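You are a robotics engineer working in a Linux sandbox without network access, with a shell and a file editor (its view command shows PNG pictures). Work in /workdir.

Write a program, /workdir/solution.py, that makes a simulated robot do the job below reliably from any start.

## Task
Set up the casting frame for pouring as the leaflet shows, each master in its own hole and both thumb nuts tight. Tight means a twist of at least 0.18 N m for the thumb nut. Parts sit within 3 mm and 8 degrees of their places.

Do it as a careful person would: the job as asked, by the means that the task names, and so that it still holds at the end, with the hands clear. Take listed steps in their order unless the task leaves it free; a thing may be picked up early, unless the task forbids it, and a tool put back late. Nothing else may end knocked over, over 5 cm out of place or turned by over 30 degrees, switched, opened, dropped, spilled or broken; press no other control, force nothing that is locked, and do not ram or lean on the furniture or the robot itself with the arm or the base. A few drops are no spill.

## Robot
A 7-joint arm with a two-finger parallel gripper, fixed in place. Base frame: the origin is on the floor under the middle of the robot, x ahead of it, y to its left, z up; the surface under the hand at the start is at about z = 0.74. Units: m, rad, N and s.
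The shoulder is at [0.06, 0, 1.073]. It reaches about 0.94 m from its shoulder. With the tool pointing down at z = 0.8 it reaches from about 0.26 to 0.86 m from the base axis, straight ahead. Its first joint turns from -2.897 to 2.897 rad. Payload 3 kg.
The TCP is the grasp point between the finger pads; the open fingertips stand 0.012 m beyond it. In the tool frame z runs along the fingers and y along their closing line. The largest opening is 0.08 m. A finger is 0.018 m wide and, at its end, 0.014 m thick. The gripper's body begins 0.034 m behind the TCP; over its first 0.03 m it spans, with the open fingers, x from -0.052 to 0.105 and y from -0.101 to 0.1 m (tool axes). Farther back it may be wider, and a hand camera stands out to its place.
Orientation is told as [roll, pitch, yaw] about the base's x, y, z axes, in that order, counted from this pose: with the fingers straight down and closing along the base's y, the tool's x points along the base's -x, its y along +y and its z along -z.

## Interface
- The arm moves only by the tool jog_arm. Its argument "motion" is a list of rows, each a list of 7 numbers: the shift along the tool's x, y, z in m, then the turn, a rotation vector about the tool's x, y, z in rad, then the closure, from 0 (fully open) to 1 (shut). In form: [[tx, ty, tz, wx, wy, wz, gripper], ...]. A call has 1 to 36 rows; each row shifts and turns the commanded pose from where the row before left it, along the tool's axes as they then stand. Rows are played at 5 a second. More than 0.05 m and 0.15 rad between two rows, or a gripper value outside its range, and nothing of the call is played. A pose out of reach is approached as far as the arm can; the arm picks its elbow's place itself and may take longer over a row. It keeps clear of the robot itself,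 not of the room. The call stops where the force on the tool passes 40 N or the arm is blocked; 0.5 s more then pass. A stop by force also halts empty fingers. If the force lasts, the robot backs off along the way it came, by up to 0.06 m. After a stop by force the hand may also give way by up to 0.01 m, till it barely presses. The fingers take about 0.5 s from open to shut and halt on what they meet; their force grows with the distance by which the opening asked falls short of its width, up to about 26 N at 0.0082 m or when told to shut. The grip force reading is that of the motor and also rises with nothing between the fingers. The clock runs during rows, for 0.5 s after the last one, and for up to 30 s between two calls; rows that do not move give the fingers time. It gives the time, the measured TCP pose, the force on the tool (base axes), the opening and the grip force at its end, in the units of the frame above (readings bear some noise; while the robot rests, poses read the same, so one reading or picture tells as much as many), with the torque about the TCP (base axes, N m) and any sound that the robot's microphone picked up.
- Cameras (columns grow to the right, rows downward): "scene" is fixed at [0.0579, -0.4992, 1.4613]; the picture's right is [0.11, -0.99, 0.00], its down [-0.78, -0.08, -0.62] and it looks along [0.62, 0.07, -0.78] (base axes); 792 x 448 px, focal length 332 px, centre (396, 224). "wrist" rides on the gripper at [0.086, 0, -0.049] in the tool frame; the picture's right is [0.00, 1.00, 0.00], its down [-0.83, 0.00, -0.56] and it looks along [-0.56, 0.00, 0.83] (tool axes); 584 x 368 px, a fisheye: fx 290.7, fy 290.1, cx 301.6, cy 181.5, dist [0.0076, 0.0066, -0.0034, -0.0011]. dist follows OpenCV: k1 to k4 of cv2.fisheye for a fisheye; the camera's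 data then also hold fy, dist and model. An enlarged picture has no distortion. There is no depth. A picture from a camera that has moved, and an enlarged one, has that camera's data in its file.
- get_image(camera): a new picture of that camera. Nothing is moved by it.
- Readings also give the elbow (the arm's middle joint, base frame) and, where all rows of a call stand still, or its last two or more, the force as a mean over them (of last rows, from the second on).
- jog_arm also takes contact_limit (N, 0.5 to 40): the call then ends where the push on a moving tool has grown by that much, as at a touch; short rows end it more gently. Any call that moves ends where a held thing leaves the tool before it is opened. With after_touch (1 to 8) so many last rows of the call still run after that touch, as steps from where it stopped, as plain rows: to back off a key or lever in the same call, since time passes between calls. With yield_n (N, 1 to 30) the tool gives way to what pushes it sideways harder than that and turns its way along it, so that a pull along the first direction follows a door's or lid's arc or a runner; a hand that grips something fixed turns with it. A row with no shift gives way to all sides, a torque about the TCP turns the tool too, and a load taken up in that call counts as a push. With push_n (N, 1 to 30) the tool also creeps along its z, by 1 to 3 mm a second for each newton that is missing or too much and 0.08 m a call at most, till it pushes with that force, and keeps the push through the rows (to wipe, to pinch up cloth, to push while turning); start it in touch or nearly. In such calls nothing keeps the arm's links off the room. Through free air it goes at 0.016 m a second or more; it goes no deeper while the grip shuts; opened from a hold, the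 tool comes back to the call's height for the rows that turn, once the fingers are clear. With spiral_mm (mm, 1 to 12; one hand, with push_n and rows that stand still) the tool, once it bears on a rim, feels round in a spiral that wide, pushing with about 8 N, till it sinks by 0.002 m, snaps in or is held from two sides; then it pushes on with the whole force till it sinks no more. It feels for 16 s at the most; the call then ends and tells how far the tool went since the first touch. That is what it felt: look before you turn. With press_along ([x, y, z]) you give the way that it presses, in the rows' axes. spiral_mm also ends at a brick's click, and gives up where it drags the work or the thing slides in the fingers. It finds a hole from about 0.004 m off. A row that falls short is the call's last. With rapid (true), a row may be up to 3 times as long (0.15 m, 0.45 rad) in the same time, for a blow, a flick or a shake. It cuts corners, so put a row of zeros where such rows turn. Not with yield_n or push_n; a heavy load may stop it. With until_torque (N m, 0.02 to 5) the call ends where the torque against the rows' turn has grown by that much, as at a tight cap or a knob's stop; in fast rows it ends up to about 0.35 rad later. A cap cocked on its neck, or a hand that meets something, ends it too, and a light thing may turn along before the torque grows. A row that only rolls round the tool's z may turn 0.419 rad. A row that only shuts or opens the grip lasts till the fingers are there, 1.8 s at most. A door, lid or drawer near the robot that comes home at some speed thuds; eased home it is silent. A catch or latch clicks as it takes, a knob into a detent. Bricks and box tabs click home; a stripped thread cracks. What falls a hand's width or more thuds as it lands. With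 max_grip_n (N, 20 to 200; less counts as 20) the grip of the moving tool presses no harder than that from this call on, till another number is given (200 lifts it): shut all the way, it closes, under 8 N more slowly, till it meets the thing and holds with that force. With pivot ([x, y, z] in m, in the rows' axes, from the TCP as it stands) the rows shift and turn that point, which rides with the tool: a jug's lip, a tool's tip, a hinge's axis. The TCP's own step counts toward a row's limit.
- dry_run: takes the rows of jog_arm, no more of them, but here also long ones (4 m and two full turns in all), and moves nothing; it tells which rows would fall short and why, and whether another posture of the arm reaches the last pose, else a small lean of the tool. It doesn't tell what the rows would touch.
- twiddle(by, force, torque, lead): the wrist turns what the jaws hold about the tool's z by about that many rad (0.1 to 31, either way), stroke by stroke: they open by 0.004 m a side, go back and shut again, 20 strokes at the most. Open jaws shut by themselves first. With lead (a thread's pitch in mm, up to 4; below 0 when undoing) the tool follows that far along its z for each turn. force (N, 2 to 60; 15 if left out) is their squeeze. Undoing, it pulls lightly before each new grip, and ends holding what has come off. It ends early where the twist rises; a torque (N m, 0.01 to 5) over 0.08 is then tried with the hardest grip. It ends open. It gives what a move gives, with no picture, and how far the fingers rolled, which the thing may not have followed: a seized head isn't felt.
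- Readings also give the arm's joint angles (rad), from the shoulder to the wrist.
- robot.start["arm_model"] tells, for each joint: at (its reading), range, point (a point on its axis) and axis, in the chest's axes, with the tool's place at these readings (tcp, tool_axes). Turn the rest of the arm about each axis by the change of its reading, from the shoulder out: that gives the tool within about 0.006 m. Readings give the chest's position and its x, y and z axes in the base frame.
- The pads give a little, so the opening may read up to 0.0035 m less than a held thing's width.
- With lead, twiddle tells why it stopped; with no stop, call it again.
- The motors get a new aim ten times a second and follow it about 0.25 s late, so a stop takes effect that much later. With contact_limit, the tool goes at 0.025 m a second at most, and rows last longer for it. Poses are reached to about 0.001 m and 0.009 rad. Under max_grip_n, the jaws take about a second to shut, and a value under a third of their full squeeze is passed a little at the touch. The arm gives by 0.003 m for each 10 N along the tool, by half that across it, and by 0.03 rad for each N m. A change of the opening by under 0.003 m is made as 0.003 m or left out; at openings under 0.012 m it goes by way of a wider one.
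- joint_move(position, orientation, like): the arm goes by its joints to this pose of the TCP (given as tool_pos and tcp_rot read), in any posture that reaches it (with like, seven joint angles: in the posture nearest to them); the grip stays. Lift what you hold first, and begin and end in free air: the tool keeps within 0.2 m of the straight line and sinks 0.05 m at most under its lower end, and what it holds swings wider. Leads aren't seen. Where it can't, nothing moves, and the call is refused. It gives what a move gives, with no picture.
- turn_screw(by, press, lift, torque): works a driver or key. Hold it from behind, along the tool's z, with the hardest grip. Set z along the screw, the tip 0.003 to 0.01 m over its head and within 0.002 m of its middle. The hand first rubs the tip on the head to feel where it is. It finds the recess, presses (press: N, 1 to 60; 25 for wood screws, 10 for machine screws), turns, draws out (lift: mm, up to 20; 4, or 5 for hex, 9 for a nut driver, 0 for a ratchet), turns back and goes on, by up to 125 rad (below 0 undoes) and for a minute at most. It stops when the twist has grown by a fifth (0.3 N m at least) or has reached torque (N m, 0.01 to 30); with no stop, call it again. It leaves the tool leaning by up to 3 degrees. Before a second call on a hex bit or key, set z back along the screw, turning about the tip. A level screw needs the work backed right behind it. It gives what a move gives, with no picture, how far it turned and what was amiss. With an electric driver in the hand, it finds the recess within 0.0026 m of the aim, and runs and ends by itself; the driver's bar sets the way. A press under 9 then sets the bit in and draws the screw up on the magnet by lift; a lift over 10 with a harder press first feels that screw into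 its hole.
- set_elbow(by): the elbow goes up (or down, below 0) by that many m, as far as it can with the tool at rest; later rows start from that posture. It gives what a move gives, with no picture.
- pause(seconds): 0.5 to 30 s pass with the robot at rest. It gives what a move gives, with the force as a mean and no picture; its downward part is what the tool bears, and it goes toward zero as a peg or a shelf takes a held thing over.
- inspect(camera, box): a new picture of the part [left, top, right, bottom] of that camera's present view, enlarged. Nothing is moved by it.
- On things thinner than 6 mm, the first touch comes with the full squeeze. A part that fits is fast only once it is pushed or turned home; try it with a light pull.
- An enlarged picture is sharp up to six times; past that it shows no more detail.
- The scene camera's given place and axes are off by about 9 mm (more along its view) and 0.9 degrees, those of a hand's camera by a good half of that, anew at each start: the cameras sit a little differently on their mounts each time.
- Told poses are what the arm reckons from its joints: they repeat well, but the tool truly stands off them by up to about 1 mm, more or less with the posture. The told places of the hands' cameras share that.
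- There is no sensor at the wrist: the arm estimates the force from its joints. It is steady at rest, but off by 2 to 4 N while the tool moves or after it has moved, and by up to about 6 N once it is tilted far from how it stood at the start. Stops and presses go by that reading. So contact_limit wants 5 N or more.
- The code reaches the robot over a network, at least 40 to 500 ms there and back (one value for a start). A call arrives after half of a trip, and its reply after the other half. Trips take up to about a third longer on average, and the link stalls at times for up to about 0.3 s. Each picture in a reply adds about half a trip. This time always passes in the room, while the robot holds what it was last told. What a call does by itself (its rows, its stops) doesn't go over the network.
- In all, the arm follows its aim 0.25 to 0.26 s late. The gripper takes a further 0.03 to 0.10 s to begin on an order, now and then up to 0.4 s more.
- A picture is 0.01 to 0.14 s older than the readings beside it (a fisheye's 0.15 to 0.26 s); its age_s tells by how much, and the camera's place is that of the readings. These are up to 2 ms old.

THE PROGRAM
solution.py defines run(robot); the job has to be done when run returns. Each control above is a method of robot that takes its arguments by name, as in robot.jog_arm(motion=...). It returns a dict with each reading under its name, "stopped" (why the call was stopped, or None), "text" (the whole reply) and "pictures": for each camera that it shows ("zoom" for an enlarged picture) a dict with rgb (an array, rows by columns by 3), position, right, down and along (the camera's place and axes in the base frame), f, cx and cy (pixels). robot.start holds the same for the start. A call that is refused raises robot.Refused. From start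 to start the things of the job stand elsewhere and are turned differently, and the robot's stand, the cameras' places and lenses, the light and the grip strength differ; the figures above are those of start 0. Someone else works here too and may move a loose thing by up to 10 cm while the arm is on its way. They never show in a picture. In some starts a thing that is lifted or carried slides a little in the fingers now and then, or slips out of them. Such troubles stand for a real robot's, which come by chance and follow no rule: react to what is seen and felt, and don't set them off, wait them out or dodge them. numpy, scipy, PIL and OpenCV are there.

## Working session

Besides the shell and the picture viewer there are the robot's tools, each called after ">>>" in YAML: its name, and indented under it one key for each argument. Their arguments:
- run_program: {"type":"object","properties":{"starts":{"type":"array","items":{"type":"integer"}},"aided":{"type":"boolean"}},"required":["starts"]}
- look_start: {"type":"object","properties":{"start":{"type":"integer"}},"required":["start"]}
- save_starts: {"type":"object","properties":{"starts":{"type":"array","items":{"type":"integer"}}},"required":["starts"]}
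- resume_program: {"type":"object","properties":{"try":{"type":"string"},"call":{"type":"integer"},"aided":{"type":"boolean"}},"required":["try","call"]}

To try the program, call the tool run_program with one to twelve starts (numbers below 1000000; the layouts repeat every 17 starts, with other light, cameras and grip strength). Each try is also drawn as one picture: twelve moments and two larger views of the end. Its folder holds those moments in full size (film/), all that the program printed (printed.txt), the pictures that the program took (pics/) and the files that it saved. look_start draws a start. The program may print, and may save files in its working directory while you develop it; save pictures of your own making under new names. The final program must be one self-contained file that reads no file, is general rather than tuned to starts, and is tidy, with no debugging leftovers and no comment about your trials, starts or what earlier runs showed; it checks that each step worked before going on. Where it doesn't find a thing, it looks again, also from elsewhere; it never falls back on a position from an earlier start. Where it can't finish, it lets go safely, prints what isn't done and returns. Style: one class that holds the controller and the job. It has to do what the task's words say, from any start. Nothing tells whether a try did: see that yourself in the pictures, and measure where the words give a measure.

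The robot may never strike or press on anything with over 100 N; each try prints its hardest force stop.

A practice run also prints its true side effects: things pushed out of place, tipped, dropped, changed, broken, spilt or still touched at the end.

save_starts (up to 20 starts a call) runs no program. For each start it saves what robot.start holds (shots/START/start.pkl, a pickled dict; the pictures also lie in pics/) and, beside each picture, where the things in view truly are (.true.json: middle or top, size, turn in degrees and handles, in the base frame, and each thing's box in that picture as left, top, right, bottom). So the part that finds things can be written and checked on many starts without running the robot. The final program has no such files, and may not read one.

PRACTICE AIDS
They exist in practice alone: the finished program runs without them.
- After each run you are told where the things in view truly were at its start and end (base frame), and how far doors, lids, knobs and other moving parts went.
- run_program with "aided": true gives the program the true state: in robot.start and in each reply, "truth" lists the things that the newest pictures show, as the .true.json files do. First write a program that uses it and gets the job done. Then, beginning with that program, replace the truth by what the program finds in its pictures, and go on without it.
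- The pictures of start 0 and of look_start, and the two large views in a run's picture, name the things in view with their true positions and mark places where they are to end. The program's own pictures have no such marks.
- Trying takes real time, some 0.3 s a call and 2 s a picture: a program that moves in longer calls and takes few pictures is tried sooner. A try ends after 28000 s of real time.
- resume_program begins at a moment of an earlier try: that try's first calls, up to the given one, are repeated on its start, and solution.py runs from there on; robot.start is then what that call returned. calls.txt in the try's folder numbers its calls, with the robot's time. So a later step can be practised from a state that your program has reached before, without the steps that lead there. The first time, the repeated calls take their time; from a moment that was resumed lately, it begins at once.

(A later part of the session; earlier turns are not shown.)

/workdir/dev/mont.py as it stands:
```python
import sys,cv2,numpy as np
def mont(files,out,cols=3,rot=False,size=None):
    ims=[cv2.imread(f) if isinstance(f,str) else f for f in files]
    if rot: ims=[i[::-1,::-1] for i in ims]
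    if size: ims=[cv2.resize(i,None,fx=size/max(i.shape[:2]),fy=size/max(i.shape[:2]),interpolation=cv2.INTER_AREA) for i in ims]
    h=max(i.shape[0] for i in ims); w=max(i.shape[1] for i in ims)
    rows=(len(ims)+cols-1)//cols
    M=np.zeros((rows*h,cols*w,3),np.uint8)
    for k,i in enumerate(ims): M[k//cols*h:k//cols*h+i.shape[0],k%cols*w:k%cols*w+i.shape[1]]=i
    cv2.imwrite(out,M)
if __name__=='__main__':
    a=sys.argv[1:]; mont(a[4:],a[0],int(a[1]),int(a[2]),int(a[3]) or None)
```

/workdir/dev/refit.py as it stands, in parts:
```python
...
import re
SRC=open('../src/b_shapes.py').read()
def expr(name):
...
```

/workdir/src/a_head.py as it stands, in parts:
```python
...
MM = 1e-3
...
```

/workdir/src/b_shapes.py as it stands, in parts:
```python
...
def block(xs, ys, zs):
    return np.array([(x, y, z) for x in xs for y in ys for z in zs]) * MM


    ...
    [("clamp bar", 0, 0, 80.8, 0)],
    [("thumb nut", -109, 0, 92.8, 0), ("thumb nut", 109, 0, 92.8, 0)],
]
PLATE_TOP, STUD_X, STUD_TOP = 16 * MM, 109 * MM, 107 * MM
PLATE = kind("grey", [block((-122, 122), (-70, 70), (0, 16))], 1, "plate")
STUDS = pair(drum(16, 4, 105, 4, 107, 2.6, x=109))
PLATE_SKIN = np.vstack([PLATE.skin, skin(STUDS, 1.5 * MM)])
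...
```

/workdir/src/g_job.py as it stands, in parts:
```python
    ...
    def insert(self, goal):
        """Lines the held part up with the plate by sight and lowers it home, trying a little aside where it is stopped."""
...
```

```bash
cd /workdir && cat src/g_job.py
```

```text
    # ---- Moving

    def move(self, path, **options):
        """A jog that must not be stopped."""
        stopped = self.jog(path, **options)
        self.check_hold()
        if stopped:
            raise Setback(f"the arm was stopped: {stopped}")

    def check_hold(self):
        if self.held is not None:
            part, part.pose = self.held, self.tool() @ self.in_hand
            if self.reading["width"] < 2.5 * MM:
                self.held = None
                raise Setback(f"the {part.name} slipped out of the fingers")

    def cruising_height(self, *tools):
        """The TCP's height at which the hand and its load, turned like these poses or as now, pass over the studs."""
        points = HAND if self.held is None else np.vstack([HAND, carry(self.in_hand, self.held.kind.corners)])
        hanging = max(-(points @ tool[2, :3]).min() for tool in (self.tool(), *tools))
        return self.table + STUD_TOP + 25 * MM + max(hanging, 30 * MM)

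    def travel(self, goal):
        """Goes up, round the base and down to a pose in free air."""
        start, end = to_course(self.tool()), to_course(goal)
        courses = [start, start.copy(), end.copy(), end]
        height = self.cruising_height(*map(from_course, np.linspace(start, end, 9)))
        for course in courses[1:3]:
            course[2] = max(course[2], height)
        if abs(end[0] - start[0]) > 0.12 or abs(end[5] - start[5]) > 0.3:
            courses[2:2] = [np.minimum(course, [9, 0.72, 9, 9, 9, 9]) for course in courses[1:3]]
        path = []
        for a, b in zip(courses, courses[1:]):
            length = abs(b[0] - a[0]) * max(a[1], b[1]) + norm((b - a)[1:3])
            count = int(np.ceil(max(length, (abs(b[5] - a[5] + b[0] - a[0]) + norm((b - a)[3:5])) / 3.2) / 0.04))
            path += [from_course(a + (b - a) * (index + 1) / count) for index in range(count)]
        self.move(path, rest=2)
        for remedy in "jog", "joints", "jog":
            miss = inverse(goal) @ self.tool()
            if norm(miss[:3, 3]) < 4 * MM and norm(turn_of(miss)) < 0.03:
                break
            if remedy == "jog":
                self.move([goal], step=0.02, rest=2)
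            else:
                self.change_posture(goal)

    def change_posture(self, goal):
        """Reaches a pose by the joints, high over the table, in the usual posture."""
        high = shifted(goal, max(0, self.cruising_height(goal) + 0.05 - goal[2, 3]) * UP)
        self.jog([shifted(self.tool(), max(0, high[2, 3] - self.tool()[2, 3]) * UP)])
        try:
            self.reading = self.robot.joint_move(
                position=high[:3, 3].tolist(), like=self.postures([high])[0][0].tolist(),
                orientation=Rotation.from_matrix((high @ FINGERS_DOWN)[:3, :3]).as_euler("xyz").tolist())
        except self.robot.Refused:
            raise Setback("a pose is out of the arm's reach") from None

    def lower(self, goal, limit=8):
        """Comes straight down to a pose, mending its line on the way. Tells whether it touched something."""
        for height, step in (25 * MM, 10 * MM), (7 * MM, 4 * MM), (2 * MM, 2 * MM), (0, 1 * MM):
            above = self.tool()[2, 3] - goal[2, 3]
            if above > height + MM or height == 0:
                path = [shifted(goal, max(height, above - 3 * MM) * UP), shifted(goal, height * UP)]
                stopped = self.jog(path, step=step, contact_limit=limit)
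                self.check_hold()
                if stopped:
                    return True
        return False

    def rise(self, by):
        self.move([shifted(self.tool(), by * UP)], step=0.012)

    def withdraw(self):
        self.rise(max(0, self.cruising_height() - self.tool()[2, 3]))

    # ---- Handling

    def pick(self, part, grasp):
        """Checks from just above that the part is still there, grips it and lifts it."""
        shape, tool = part.kind, part.pose @ grasp.tool
        relief = self.relief(tool[:3, 3])
        openings = grasp.width + np.array([22, 16, 12, 8]) * MM
        costs = self.hindrance(np.array([tool] * len(openings)), openings, relief)
        self.set_opening(openings[costs.argmin() if np.isfinite(costs).any() else -1])
        top = carry(part.pose, shape.corners)[:, 2].max()
        self.travel(shifted(tool, (top + 45 * MM - tool[2, 3]) * UP))
        point = carry(part.pose, shape.middle)
        view = self.snap(point, shape.radius + 15 * MM)
        placed, score = self.fit(shape, [view], [self.cover(view, point, part)], part.pose, (0.7, 0.7, 0.1, 0.1, 0.1, 0.5), coarse=(3,))
        if score < 0.3:
            raise Setback(f"the {part.name} has been moved")
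        if self.lower(placed @ grasp.tool):
            raise Setback(f"the hand met something on its way to the {part.name}")
        part.tried.append(grasp)
        self.set_opening(0, max_grip_n=GRIP)
        self.jog([], rest=2)
        if abs(self.reading["width"] + MM - grasp.width) > 4 * MM:
            self.set_opening(max(self.reading["width"], grasp.width) + RELEASE)
            raise Setback(f"the fingers missed the {part.name}")
        self.held, self.contact, self.tight = part, grasp.contact, False
        self.in_hand = self.gripped = self.settled(shape, inverse(self.tool()) @ placed)
        stopped = self.jog([shifted(self.tool(), 16 * MM * UP)], step=4 * MM, contact_limit=25)
        self.check_hold()
        if stopped:
            self.release()
            raise Setback(f"the {part.name} does not come free")

    def settled(self, shape, in_hand):
        """A part's pose in the hand once the pads have centred it and squared its flat faces."""
        if not shape.small:
            across, contact = in_hand[:3, 1] * np.sign(in_hand[1, 1]), carry(in_hand, self.contact)
            in_hand = pose(contact, np.cross(across, [0, 1, 0])) @ pose(-contact) @ in_hand
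        return shifted(in_hand, [0, -carry(in_hand, self.contact)[1], 0])

    def measure_held(self):
        """Measures how the part sits in the fingers: much as it was gripped, unless it has plainly slid."""
        shape = self.held.kind
        view = self.snap(carry(self.tool() @ self.in_hand, shape.middle), shape.radius + 12 * MM) if shape.small else self.snap()
        cover, gripped = [self.hand_cover(view)], view.tool @ self.gripped
        frame = view.tool @ pose(carry(self.gripped, self.contact))
        firm, loose = IN_HAND_SPREADS[shape.small]
        placed, score = self.fit(shape, [view], cover, gripped, firm, frame, coarse=())
        for drop in (0, 6 * MM) if score < 0.85 else ():
            slid, better = self.fit(shape, [view], cover, shifted(gripped, -drop * UP), loose, frame)
            if better > score + 0.1:
                placed, score = slid, better - 0.08
                self.gripped = inverse(view.tool) @ slid
        if shape.small and score < 0.35:
            raise Setback(f"the {self.held.name} does not sit in the fingers as it should")
        self.in_hand, self.held.pose = inverse(view.tool) @ placed, placed

    def release(self):
        self.held.pose, self.held = self.tool() @ self.in_hand, None
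        self.set_opening(self.reading["width"] + RELEASE + MM)
        self.jog([], rest=1)
        self.withdraw()

    def holding_pose(self, goal):
        """The tool's pose for the held part at a goal."""
        shape = self.held.kind
        return (goal if shape.turns else self.nearest_twin(shape, goal, self.tool() @ self.in_hand)) @ inverse(self.in_hand)

    def set_down(self, goal):
        """Puts the held part on the table."""
        self.travel(shifted(goal @ inverse(self.in_hand), 30 * MM * UP))
        self.measure_held()
        tool = goal @ inverse(self.in_hand)
        if not self.lower(shifted(tool, 2 * MM * UP)):
            self.jog([shifted(tool, -4 * MM * UP)], step=0.7 * MM, contact_limit=5)
        self.release()

    def insert(self, goal):
        """Lines the held part up with the plate by sight and lowers it home, trying a little aside where it is stopped."""
        part, place = self.held, inverse(self.plate) @ goal
        entry, slack, push = INSERTIONS.get(part.name, INSERTIONS["master"])
        self.travel(shifted(goal @ inverse(self.in_hand), (max(entry, 40 * MM) + 25 * MM) * UP))
        self.measure_held()
        if not self.track_plate([self.snap(self.plate[:3, 3], 0.2)]):
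            raise Setback("the plate is not where it was")
        seated = shifted(self.holding_pose(self.plate @ place), 2 * MM * UP)
        if np.isinf(self.effort(seated[None], np.array([self.reading["width"] + 4 * MM]), self.relief(goal[:3, 3], margins=(1, 1)))[0]):
            raise Setback(f"the hand has no room with the {part.name} as it is held")
        for aside in ASIDE:
            if self.lower(shifted(self.holding_pose(self.plate @ place), (entry + 5 * MM) * UP)):
                self.rise(8 * MM)
            self.measure_held()
            self.track_plate([self.snap(self.plate[:3, 3], 0.2)])
            tool = self.holding_pose(self.plate @ place)
            tool = shifted(tool, aside @ [np.cross(UP, tool[:3, 1]), tool[:3, 1] * [1, 1, 0]])
            if not self.lower(shifted(tool, (entry + MM) * UP), push):
                self.jog([shifted(tool, -3 * MM * UP)], step=1.2 * MM, contact_limit=push)
                self.check_hold()
            if part.pose[2, 3] - (self.plate @ place)[2, 3] < slack:
                return
            self.rise((self.plate @ place)[2, 3] + entry + 9 * MM - part.pose[2, 3])
        raise Setback(f"the {part.name} does not go home")

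    def sight_nut(self, nut):
        """Measures a nut on its stud. Gives the pose in which the upright hand, rolled as now, grips it."""
        view = self.snap(carry(nut.pose, nut.kind.middle), 30 * MM)
        placed, score = self.fit(nut.kind, [view], [self.hand_cover(view)], pose(nut.pose[:3, 3]), (1.5, 1.5, 2, 1, 1, 1), coarse=(4, 2))
        if score < 0.5:
            nut.done = False
            raise Setback("a thumb nut is not seen on its stud")
        nut.pose = placed
        return upright(placed[:3, 3] + 16 * MM * UP, yaw_of(view.tool @ FINGERS_DOWN)) @ FINGERS_DOWN

    def straddle(self, nut):
        """Brings the open fingers down round a nut on its stud."""
        self.withdraw()
        self.set_opening(0.048)
        self.travel(upright(nut.pose[:3, 3] + 45 * MM * UP, polar(nut.pose[:3, 3])[0]) @ FINGERS_DOWN)
        if self.lower(self.sight_nut(nut)):
            raise Setback("the hand met something on its way to a thumb nut")

    def turn_nut(self, nut, by):
        """Turns the nut between the fingers down its stud. Tells whether its twist rose to the torque."""
        self.reading = self.robot.twiddle(by=float(by), force=15, torque=TIGHT, lead=LEAD / MM)
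        stopped = self.reading["stopped"] or ""
        self.set_opening(0.048)
        if stopped and "twist" not in stopped:
            raise Setback(f"a thumb nut could not be turned: {stopped}")
        return bool(stopped)

    def run_down(self, nut):
        """Runs a nut to just over its seat: any further, and it would tip the bar while the other end is free."""
        self.straddle(nut)
        for _ in range(8):
            self.move([self.sight_nut(nut)], step=2 * MM, rest=1)
            gap = nut.pose[2, 3] - (self.plate @ nut.place)[2, 3]
            if gap < 1.6 * MM:
                return
            if self.turn_nut(nut, min(12, (gap - 1.2 * MM) / LEAD * 2 * np.pi)) and gap > 5 * MM:
                break
        raise Setback("a thumb nut does not run down its stud")

    def tighten_nuts(self):
        """Runs both nuts down, then turns them by turns till each stops at the torque."""
        nuts = [part for part in self.parts if part.kind.family == "nut"]
        for nut in nuts:
            self.run_down(nut)
        firm = 0
        for nut in nuts * 9:
            self.straddle(nut)
            firm = firm + 1 if self.turn_nut(nut, 3) else 0
            if firm == 3:
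                self.tight = True
                return self.withdraw()
        raise Setback("the thumb nuts do not get tight")

    def rake(self, tool, pull, opening):
        """Sets the fingers down at a pose and draws what stands before them along the table."""
        self.set_opening(opening)
        self.travel(shifted(tool, 60 * MM * UP))
        if self.lower(tool):
            raise Setback("the hand met something on its way down")
        self.jog([shifted(tool, pull)], step=4 * MM, contact_limit=25)
        self.move([shifted(self.tool(), -5 * MM * pull / norm(pull))], step=2 * MM)
        self.withdraw()

    # ---- The job

    def is_home(self, part):
        """Whether a part sits at its place; for a nut it is enough to be on its stud."""
        miss = inverse(self.nearest_twin(part.kind, self.plate @ part.place, part.pose)) @ part.pose
        x, y, z = carry(miss, part.kind.middle) - part.kind.middle
        aside, above, turned = (6, 12, 15) if part.kind.family == "nut" else (2.6, 2, 6)
        return np.hypot(x, y) < aside * MM and -4 * MM < z < above * MM and norm(turn_of(miss)) < np.radians(turned)

    def empty_hand(self):
        """Lifts the hand clear, and sets what it holds down on the table."""
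        self.jog([shifted(self.tool(), max(0, self.cruising_height() - self.tool()[2, 3]) * UP)], step=0.012)
        self.check_hold()
        if self.held is not None:
            grasp = SimpleNamespace(tool=inverse(self.in_hand), width=self.reading["width"])
            pairing = self.plan_parking(self.held, [grasp], np.zeros(1))
            if pairing is None:
                raise Unfinished(f"there is no room to set the {self.held.name} down")
            self.set_down(pairing[1])
        self.set_opening(0.08)

    def draw_plate_near(self):
        """Tows the plate a little by its near stud, if the far stud is beyond the upright hand's reach."""
        near, far = sorted(carry(self.plate, block((-109, 109), (0,), (92,))), key=lambda stud: polar(stud)[1])
        way = (near - far) / norm(near - far)
        if polar(far)[1] < UPRIGHT_REACH + 8 * MM:
            return
        rim = carry(self.plate, block(np.sign(way @ self.plate[:3, 0]) * np.array([134]), np.arange(-70, 71, 2), (8,)))
        wanted = (polar(far)[1] - UPRIGHT_REACH) / max(-way @ heading(polar(far)[0]), 0.3)
        run = self.free_run(rim, way, self.relief(near), min(wanted, 40 * MM - self.plate_drawn))
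        tool = upright(near - 22 * MM * way, np.arctan2(way[0], -way[1])) @ FINGERS_DOWN
        tools = np.array([tool, tool @ upright((0, 0, 0), np.pi)])
        costs = self.effort(tools, np.zeros(2), self.relief(near))
        if run > 5 * MM and np.isfinite(costs).any():
            self.plate_drawn += run
            self.rake(tools[costs.argmin()], (run + 4 * MM) * way, 0)
            self.move_plate(shifted(self.plate, run * way))
            if not self.track_plate(self.close_ups(carry(self.plate, PLATE_TOP * UP), 0.14, None)):
                raise Setback("the plate is not where it was drawn to")

    def make_way(self, part, costs):
        """Parks a part for a new grasp, rakes the bar nearer, or parks a neighbour that is in the way."""
        if part.kind.family == "bar":
            raking = self.plan_raking(part)
            if raking:
                self.unsure = True
                return self.rake(*raking, RAKE)
        neighbours = [other for other in self.parts if other.kind.small and not other.done and other.pose is not None
                      and norm((other.pose - part.pose)[:3, 3]) < part.kind.radius + 0.08]
        for other in sorted(neighbours, key=lambda other: norm((other.pose - part.pose)[:3, 3])):
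            if other is not part:
                self.locate(other)
            pairing = self.plan_parking(other, self.grasps(other), costs if other is part else self.grasp_costs(other))
            if pairing:
                self.pick(other, pairing[0])
                return self.set_down(pairing[1])
        raise Setback(f"there is no way to grasp the {part.name}")

    def advance(self, part):
        """Measures a part, and either finds it at its place or takes it one move further."""
        part.moves += 1
        if part.moves > MOST_MOVES:
            raise Unfinished(f"the {part.name} could not be put in its place")
        if part.pose is None:
            raise Setback(f"the {part.name} was not found")
        if part.step < 3:
            self.draw_plate_near()
        self.locate(part)
        part.done = self.is_home(part)
        if part.done:
            return
        costs = self.grasp_costs(part)
        pairing = self.plan_placing(part, costs)
        if pairing is None:
            return self.make_way(part, costs)
        self.pick(part, pairing[0])
        self.insert(pairing[1])
        self.release()

    def review(self):
        """Looks the frame over and takes back as not done what is plainly in view but not at its place."""
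        views = self.close_ups(carry(self.plate, 50 * MM * UP), 0.13, None)
        if not self.track_plate(views):
            raise Setback("the plate is not where it was")
        for part in [part for part in self.parts if part.done]:
            covers = [self.cover(view, carry(part.pose, part.kind.middle), part) for view in views]
            masks = [self.outline(view, part.kind.pieces, part.pose)[0] for view in views]
            if sum((mask > hidden).sum() > 0.6 * mask.sum() for mask, hidden in zip(masks, covers)) > 1:
                part.pose, score = self.fit(part.kind, views, covers, part.pose, (1.5, 1.5, 1.5, 2, 2, 5), coarse=(3,))
                part.done = score > 0.4 and self.is_home(part)

    def proceed(self):
        """Does what the job needs next. Tells whether the job is finished."""
        if self.unsure:
            self.empty_hand()
            self.survey()
            self.unsure = False
        part = next((part for part in self.parts if not part.done), None)
        progress = len(STEPS) + self.tight if part is None else part.step
        if progress > self.reviewed:
            self.review()
            self.reviewed = progress
        elif part is not None:
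            self.advance(part)
        elif not self.tight:
            self.tighten_nuts()
        else:
            return True
        return False

    def stand_clear(self):
        """Lets go of what is still held, on the table if there is room, and lifts the open hand."""
        try:
            self.empty_hand()
        except (Setback, Unfinished):
            if self.held is not None:
                self.jog([shifted(self.tool(), (self.table - self.tool()[2, 3]) * UP)], step=4 * MM, contact_limit=6)
                self.held = None
                self.set_opening(self.reading["width"] + RELEASE)
        self.jog([shifted(self.tool(), max(0, self.table + 0.22 - self.tool()[2, 3]) * UP)], step=0.012, rest=2)

    def work(self):
        try:
            for _ in range(MOST_SETBACKS):
                try:
                    while not self.proceed():
                        pass
                    print("The casting frame is set up.")
                    break
                except Setback as setback:
                    print(f"Trying again: {setback}.")
                    self.unsure = True
            else:
                raise Unfinished("there were too many setbacks")
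        except Unfinished as reason:
            left = [f"placing the {part.name}" for part in self.parts if not part.done] + ["tightening the nuts"] * (not self.tight)
            print(f"Stopped, since {reason}. Not done: {', '.join(left) or 'the last check'}.")
        self.stand_clear()


def run(robot):
    FrameSetter(robot).work()
```

```bash
cd /workdir && cat dev/harness.py dev/off.py dev/sh.py dev/ed.py build.sh; ls runs; ls dev; ls
```

```text
import pickle, time, sys, traceback, functools
LOG = open('log.txt', 'w'); DEPTH = [0]; COUNT = [0]; T0 = time.time()
np.set_printoptions(precision=1, suppress=True, linewidth=200)
def ps(T): return 'None' if T is None else '[%.1f %.1f %.1f y%.1f t%.1f]' % (*(T[:3, 3] * 1e3), np.degrees(yaw_of(T)), np.degrees(tilt_of(T)))
def log(s, *a): print('%6.1f #%d' % (s.reading.get('time_s', 0), s.robot.n), ' ' * DEPTH[0], *a, file=LOG, flush=True)
def state(s): return dict(mount=s.mount, gains=s.gains, table=s.table, plate=s.plate, leaflet=s.leaflet, offset=s.offset.copy(), closure=s.closure, in_hand=s.in_hand,
    held=None if s.held is None else [p is s.held for p in s.parts].index(True), parts=[{k: v for k, v in vars(p).items() if k != 'kind'} for p in s.parts], n=s.robot.n,
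    gripped=s.gripped, contact=s.contact, plate_drawn=s.plate_drawn, unsure=s.unsure, tight=s.tight, reviewed=s.reviewed)
class Proxy:
    def __init__(self, r): self.r = r; self.n = 0; self.start = r.start; self.Refused = r.Refused; self.truth = {}
    def __getattr__(self, k):
        def f(**kw):
            self.n += 1; out = getattr(self.r, k)(**kw); self.truth = out.get('truth', self.truth)
            if out.get('stopped') or k in ('twiddle', 'set_elbow', 'joint_move') or out.get('sound') or 'sound' in out.get('text', ''):
                print('%6.1f #%d' % (out.get('time_s', 0), self.n), '      !', k, (out.get('stopped') or '')[:60], ' '.join(l for l in out['text'].split('\n') if l.split(':')[0] in ('fingers rolled', 'force', 'wrist_torque', 'width') or 'sound' in l or 'heard' in l or (k == 'joint_move' and 'joint' in l)), file=LOG, flush=True)
            return out
        return f
class Dev(FrameSetter):
    def snap(self, *a):
        v = super().snap(*a); COUNT[0] += 1; f = sys._getframe(1); tag = f.f_code.co_name
        while tag in ('look_from', 'close_ups', 'wrapped', '<listcomp>'): f = f.f_back; tag = f.f_code.co_name
        d = dict(vars(v)); d['maps'] = {}; d['rgb'] = cv2.imencode('.png', v.rgb)[1]; d['state'] = state(self); d['truth'] = self.robot.truth
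        pickle.dump(d, open(f'v_{COUNT[0]:03d}_{tag.replace("_", "")}.pkl', 'wb')); v.id = COUNT[0]; return v
def wrap_method(name, show):
    base = getattr(FrameSetter, name)
    def wrapped(s, *a, **k):
        if name in ('advance', 'empty_hand', 'plan_placing', 'tighten_nuts', 'review'): pickle.dump({**state(s), 'bare': s.bare, 'raised': s.raised}, open(f'state_{s.robot.n:04d}_{name}.pkl', 'wb'))
        if name in ('tighten_nuts', 'review', 'stand_clear'): log(s, '=====', name)
        if name == 'advance': log(s, '=====', a[0].name, 'move', a[0].moves, [p is a[0] for p in s.parts].index(True), 'real %.0f' % (time.time() - T0))
        try: r = base(s, *a, **k)
        except Setback as e:
            if not getattr(e, 'seen', 0): log(s, 'SETBACK in', name, e); e.seen = 1
            raise
        t = show(s, r, *a, **k)
        if t is not None: log(s, name, t)
        return r
    setattr(Dev, name, wrapped)
def rel(s, p):
    if p.pose is None: return 'None'
    return ps(inverse(s.nearest_twin(p.kind, s.plate @ p.place, p.pose)) @ p.pose)
def grasp_text(g): return 'at %s pitch %.0f w %.1f' % (g.tool[:3, 3] * 1e3, np.degrees(np.arccos(min(1, -g.tool[2, 2]))), g.width * 1e3)
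def hand_text(s): return '%s %s' % (s.in_hand[:3, 3] * 1e3, np.degrees(turn_of(FINGERS_DOWN @ s.in_hand)))
def truth_text(s, p):
    c = carry(p.pose, p.kind.middle); T = [t for t in s.robot.truth or [] if p.name in t['name']]
    if not T: return ''
    t = min(T, key=lambda t: norm(np.array(t['centre']) - c))
    return ' TRUE d%s tilt %s vs %.0f' % ((np.array(t['centre']) - c) @ s.tool()[:3, :3] * 1e3, t['tilt'], np.degrees(tilt_of(p.pose)))
def nut_truth(s): return ' TRUE ' + str([(t['name'][:5], t['foot_top_z'][0], t['tilt'], t['yaw']) for t in s.robot.truth or [] if t['name'] in ('thumb nut', 'clamp bar', 'casting plate')])
def final_truth(s): return ' '.join('%s %s' % (p.name, rel(s, p)) for p in s.parts if p.done and p.step > 1)
caller = lambda: sys._getframe(3).f_code.co_name
SHOW = dict(
    advance=lambda *a: None, tighten_nuts=lambda *a: None, review=lambda s, r: [p.name for p in s.parts if not p.done and p.step < s.reviewed + 1], stand_clear=lambda s, r: final_truth(s), empty_hand=lambda s, r, *a: '', rake=lambda s, r, t, p, o: '%s pull %s force %s' % (ps(t @ FINGERS_DOWN), p * 1e3, s.reading['force']),
    calibrate=lambda s, r, v: '%s n%d mount %s %s plate %s' % (r, len(v), s.mount[:3, 3] * 1e3, turn_of(s.mount) * 1e3, ps(s.plate)),
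    spot_parts=lambda s, r, v: 'leaflet %s missing %s' % (ps(s.leaflet), [p.name for p in s.parts if p.pose is None]),
    fit_anew=lambda s, r, sh, v, *a: None if caller() == 'spot_parts' else 'v%d %s %.2f' % (v[0].id, ps(r[0]), r[1]),
    fit=lambda s, r, sh, v, c, st, *a, **k: 'v%d %.2f moved %s' % (v[0].id, r[1], ps(inverse(st) @ r[0])) if caller() in ('pick', 'measure_held', 'track_plate', 'review', 'sight_nut') else None,
    fit_plate=lambda s, r, v, st, *a: 'v%d %.2f moved %s' % (v[0].id, r[1], ps(inverse(st) @ r[0])) if caller() == 'track_plate' else None,
    is_home=lambda s, r, p: '%s %s' % (r, rel(s, p)) if norm((s.plate @ p.place - p.pose)[:3, 3]) < .05 else None,
    plan_placing=lambda s, r, *a: r and '%s goal %s' % (grasp_text(r[0]), ps(r[1])), plan_parking=lambda s, r, p, *a: '%s %s' % (p.name, r and '%s goal %s' % (grasp_text(r[0]), ps(r[1]))),
    pick=lambda s, r, p, g: 'width %.1f force %s %s' % (s.reading['width'] * 1e3, s.reading['force'], hand_text(s)),
    measure_held=lambda s, r: hand_text(s) + truth_text(s, s.held),
    lower=lambda s, r, g, *a: '%s miss %s' % (r, (s.tool() - g)[:3, 3] * 1e3),
    insert=lambda s, r, g: rel(s, s.held), set_down=lambda s, r, g: '', turn_nut=lambda s, r, p, by: '%.1f %s tool %s' % (by, r, ps(inverse(p.pose) @ s.tool() @ FINGERS_DOWN)), sight_nut=lambda s, r, p: rel(s, p) + nut_truth(s), change_posture=lambda s, r, g: '',
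    travel=lambda s, r, g: None if norm((s.tool() - g)[:3, 3]) < .003 else 'miss %s %s' % ((s.tool() - g)[:3, 3] * 1e3, s.reading['joint angles']),
    rise=lambda s, r, b: None if s.held is None else '%.1f' % (b * 1e3))
for name, show in SHOW.items():
    if hasattr(FrameSetter, name): wrap_method(name, show)
def restore(s, d):
    for k, v in d.items():
        if k not in ('parts', 'held', 'n'): setattr(s, k, v)
    for p, q in zip(s.parts, d['parts']): vars(p).update(q)
    s.held = None if d['held'] is None else s.parts[d['held']]
def run(robot):
    pickle.dump(dict(robot.start), open('start.pkl', 'wb'))
    s = Dev(Proxy(robot))
    try: main(s)
    except Exception: traceback.print_exc(file=LOG); LOG.flush(); raise
    pickle.dump({**state(s), 'bare': s.bare, 'raised': s.raised}, open('state_end.pkl', 'wb')); log(s, 'END real %.0f' % (time.time() - T0))
def main(s): s.work()
MOST_SETBACKS, MOST_MOVES = 7, 9
import os; os.environ['OPENBLAS_NUM_THREADS']='1'
import glob,pickle,time,sys
exec(compile(''.join(open(f).read() for f in sorted(glob.glob('/workdir/src/*.py'))),'core','exec'),globals())
np.set_printoptions(precision=2,suppress=True,linewidth=180)
def V(run,tag):
    out=[]
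    for f in sorted(glob.glob(f'/workdir/runs/{run}/v_*_{tag}.pkl')):
        d=pickle.load(open(f,'rb')); d['rgb']=cv2.imdecode(d['rgb'],1); d['maps']={}; d['file']=f; out.append(SimpleNamespace(**d))
    return out
def S(run):
    class R: start=pickle.load(open(f'/workdir/runs/{run}/start.pkl','rb'))
    s=FrameSetter(R); s.balance(V(run,'survey')); s.truth=pickle.load(open(f'/workdir/runs/{run}/truth.pkl','rb')); return s
def tpose(t): return upright((*t['centre'][:2],t['foot_top_z'][0]),np.radians(t['yaw']))
def cal(run):
    s=S(run); s.plate=tpose([t for t in s.truth if 'plate' in t['name']][0]); s.true_plate=s.plate; s.ok=s.calibrate(V(run,'plate')); return s
def kindname(t):
    n=t['name']; return 'cone' if 'cone' in n else n.replace(' master','')
def draw(s,v,shape,T,col=(0,255,255),im=None):
    im=np.ascontiguousarray(v.rgb[...,::-1]) if im is None else im
    for q in s.outline(v,shape.pieces if hasattr(shape,'pieces') else shape,T)[2]: cv2.circle(im,tuple(map(int,np.round(q*4))),3,col,-1,shift=2)
    return im
from mont import mont
def restore(s,d):
    for k,v in d.items():
        if k not in('parts','held','n'): setattr(s,k,v)
    for p,q in zip(s.parts,d['parts']): vars(p).update(q)
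    s.held=None if d['held'] is None else s.parts[d['held']]
def L(run,n):
    """setter in the state of picture n, and that view"""
    class R: start=pickle.load(open(f'/workdir/runs/{run}/start.pkl','rb'))
    f=glob.glob(f'/workdir/runs/{run}/v_{n:03d}_*.pkl')[0]; d=pickle.load(open(f,'rb')); d['rgb']=cv2.imdecode(d['rgb'],1); d['maps']={}; d['id']=n; d['tag']=f.split('_')[-1][:-4]
    s=FrameSetter(R); restore(s,d['state']); return s,SimpleNamespace(**d)
def ST(run,name):
    class R: start=pickle.load(open(f'/workdir/runs/{run}/start.pkl','rb'))
    s=FrameSetter(R); restore(s,pickle.load(open(sorted(glob.glob(f'/workdir/runs/{run}/state_{name}*.pkl'))[0],'rb'))); return s
def ps(T): return 'None' if T is None else '[%.1f %.1f %.1f y%.1f t%.1f]' % (*(T[:3, 3] * 1e3), np.degrees(yaw_of(T)), np.degrees(tilt_of(T)))
# sh.py run cols size n... : pictures with the believed poses drawn in
from off import *
a=sys.argv[1:]; ims=[]
for n in a[3:]:
    s,v=L(a[0],int(n)); im=np.ascontiguousarray(v.rgb[...,::-1])
    for p in s.parts:
        T=v.tool@s.in_hand if p is s.held else p.pose
        if T is not None: draw(s,v,p.kind,T,(0,255,255) if p is not s.held else (255,0,255),im)
    im=np.ascontiguousarray(im[::-1,::-1]); cv2.putText(im,f'{n} {v.tag}',(5,25),0,0.9,(255,255,255),2); ims.append(im)
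mont(ims,'../m.png',int(a[1]),False,int(a[2]) or None)
import re
def sub(f, a, b, n=1):
    p='/workdir/src/'+f; t=open(p).read()
    assert t.count(a)>=1, (f,a)
    assert n==0 or t.count(a)==n, (f,a,t.count(a))
    open(p,'w').write(t.replace(a,b))
def method(f, name, text):
    """replace a whole method (with its decorator) by text"""
    p='/workdir/src/'+f; t=open(p).read()
    m=re.search(r'(    @staticmethod\n)?    def %s\(.*?(?=\n\n    (?:def |@|# ----)|\n\n\ndef |\n?\Z)'%name, t, re.S)
    assert m,(f,name)
    new=t[:m.start()]+text.strip('\n')+t[m.end():]
    if not text.strip(): new=t[:m.start()].rstrip('\n')+t[m.end():]
    open(p,'w').write(new)
#!/bin/sh
# ./build.sh final | dev [extra.py]
cd /workdir
if [ "$1" = final ]; then cat src/*.py > solution.py; else cat src/*.py dev/harness.py $2 > solution.py; fi
python3 -m py_compile solution.py && wc -l solution.py
002_start1
003_start0
004_start0
005_start0
006_start1
006_start13
006_start18
006_start2
006_start3
006_start4
006_start5
006_start7
006_start8
007_start0
008_start12
009_start0
010_start0
011_start24
011_start36
012_start1
012_start16
012_start2
012_start4
012_start7
012_start8
013_start0
013_start3
015_start0
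015_start3
016_start0
016_start1
016_start2
016_start3
base.py
cal.py
collect.py
d007_full.npy
d007_plate.npy
ed.py
exp1.py
fitm.py
fitp.py
harness.py
m1.py
m_survey.py
model_cat.json
model_cone.json
model_mushroom.json
model_owl.json
model_pawn.json
model_penguin.json
model_rabbit.json
mont.py
off.py
pk.py
pv.py
refit.py
sh.py
sil.py
t1.py
t10.py
t11.py
t12.py
t13.py
t14.py
t15.py
t16.py
t17.py
t18.py
t19.py
t2.py
t20.py
t21.py
t22.py
t23.py
t24.py
t25.py
t3.py
t4.py
t5.py
t6.py
t7.py
t8.py
t9.py
vis.py
__pycache__
bak
build.sh
dev
m.png
m0.png
m1.png
m2.png
m_011_start24.png
m_011_start36.png
pics
runs
shots
solution.py
src
start0
```

```bash
cd /workdir && cp -r src bak/c6_0 && python3 - <<'E'
import sys; sys.path.insert(0,'/workdir/dev'); from ed import *
sub('b_shapes.py','[("thumb nut", -109, 0, 92.8, 0), ("thumb nut", 109, 0, 92.8, 0)]','[("thumb nut", -106, 0, 92.8, 0), ("thumb nut", 106, 0, 92.8, 0)]')
sub('b_shapes.py','PLATE_TOP, STUD_X, STUD_TOP = 16 * MM, 109 * MM, 107 * MM','PLATE_TOP, STUD_TOP = 16 * MM, 107 * MM')
sub('b_shapes.py','2.6, x=109))','2.6, x=106))')
sub('g_job.py','block((-109, 109), (0,), (92,))','block((-106, 106), (0,), (92,))')
E
grep -n "STUD_X" src/*; grep -n "fit_plate\|SETBACK" runs/016_start1/log.txt | head -20; sed -n 1,25p runs/016_start1/log.txt
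```

```text
3:  64.8 #38  fit_plate v16 0.69 moved [0.8 -0.7 -0.1 y-0.3 t0.0]
15: 121.1 #57  fit_plate v24 0.00 moved [-0.7 0.3 -0.0 y0.3 t0.0]
16: 121.1 #57  SETBACK in insert the plate is not where it was
26: 169.3 #89  fit_plate v33 0.70 moved [0.1 -0.1 -0.1 y0.1 t0.0]
36: 226.1 #108  fit_plate v41 0.80 moved [-0.7 0.4 -0.1 y0.1 t0.0]
40: 233.5 #114  fit_plate v43 0.78 moved [-0.1 -0.1 -0.0 y0.1 t0.0]
54: 293.2 #145  fit_plate v52 0.79 moved [0.1 0.8 -0.0 y-0.0 t0.0]
58: 300.9 #151  fit_plate v54 0.79 moved [-0.4 -0.3 0.1 y-0.0 t0.0]
83: 429.1 #210  fit_plate v68 0.78 moved [0.2 -0.1 -0.1 y-0.1 t0.0]
89: 436.6 #216  fit_plate v70 0.83 moved [0.2 -0.2 -0.0 y-0.0 t0.0]
105: 489.9 #247  fit_plate v79 0.78 moved [-0.2 0.1 -0.0 y0.0 t0.0]
109: 497.9 #253  fit_plate v81 0.82 moved [0.3 -0.0 0.0 y0.0 t0.0]
123: 558.0 #285  fit_plate v90 0.86 moved [-0.5 0.4 -0.0 y0.1 t0.0]
127: 565.6 #291  fit_plate v92 0.82 moved [0.3 0.1 -0.0 y-0.0 t0.0]
141: 630.9 #322  fit_plate v101 0.76 moved [0.0 -0.4 -0.1 y-0.0 t0.0]
145: 638.6 #328  fit_plate v103 0.81 moved [-0.2 -0.6 -0.1 y0.1 t0.0]
159: 697.5 #359  fit_plate v112 0.76 moved [0.1 0.7 -0.0 y-0.1 t0.0]
163: 705.3 #365  fit_plate v114 0.78 moved [-0.2 -0.3 -0.0 y0.1 t0.0]
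179: 762.4 #396  fit_plate v123 0.82 moved [0.1 0.3 -0.0 y-0.0 t0.0]
183: 770.3 #402  fit_plate v125 0.74 moved [0.0 0.0 -0.1 y0.0 t0.0]
   1.8 #2  empty_hand 
  33.1 #18  calibrate True n6 mount [-0.1 -3.6  0.3] [-1.5  0.2  4.5] plate [632.7 -96.0 739.5 y-99.0 t0.0]
  64.8 #38  fit_plate v16 0.69 moved [0.8 -0.7 -0.1 y-0.3 t0.0]
  64.8 #38  spot_parts leaflet [843.0 4.2 739.6 y-81.2 t0.0] missing []
  64.8 #38  ===== cone move 0 0 real 90
  97.4 #44  fit_anew v19 [804.6 -371.8 739.8 y31.3 t0.0] 0.88
  97.4 #44  plan_placing at [-2.3  2.3 22.4] pitch 24 w 19.7 goal [642.9 -153.2 749.5 y-9.3 t0.0]
 105.0 #47  fit v22 0.91 moved [0.0 0.3 -0.0 y0.0 t0.0]
 112.3 #51  lower False miss [-0.1  0.3  0.2]
 116.3 #54  pick width 18.8 force [-2.6, 1.6, -2.2] [ 6.  -0.  21.9] [ 9.3 22.8 44.2]
 121.1 #56  fit v23 0.82 moved [-0.3 0.6 -0.2 y-0.0 t1.7]
 121.1 #56  fit v23 0.86 moved [-1.3 1.5 0.0 y-1.3 t3.2]
 121.1 #56  fit v23 0.09 moved [-0.1 4.0 15.7 y0.2 t6.3]
 121.1 #56  measure_held [ 6.7  0.1 21.9] [10.  24.5 44. ] TRUE d[ 0.   0.6 -0.6] tilt 1 vs 2
 121.1 #57  fit_plate v24 0.00 moved [-0.7 0.3 -0.0 y0.3 t0.0]
 121.1 #57  SETBACK in insert the plate is not where it was
 124.1 #58  plan_parking cone at [-2.6  2.3 22.6] pitch 26 w 18.8 goal [432.0 -498.0 739.5 y0.0 t0.0]
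 128.1 #60  fit v25 0.83 moved [-0.4 0.6 -0.2 y0.1 t1.7]
 128.1 #60  fit v25 0.18 moved [-4.6 4.4 5.4 y0.2 t9.7]
 128.1 #60  fit v25 0.45 moved [5.8 -1.2 3.7 y0.5 t7.9]
 128.1 #60  measure_held [ 6.7  0.1 21.8] [10.2 24.4 44.1] TRUE d[-0.5  1.6 -0.7] tilt 2 vs 0
 134.5 #64  lower False miss [ 0.1  0.3 -0.3]
 136.6 #65       ! jog_arm stopped in row 7: the force on the tool changed by as much a force: [-1.3, 0.4, -1.0] wrist_torque: [0.01, -0.07, 0.07] width: 0.0188
 141.8 #68  set_down 
 143.2 #69  empty_hand 
```

```bash
cd /workdir/dev && python3 sh.py 016_start1 3 500 22 23 24 198 199 200 && cp ../m.png ../m0.png && python3 sh.py 016_start2 3 500 22 23 24 199 200 201
```

```text
(no output)
```

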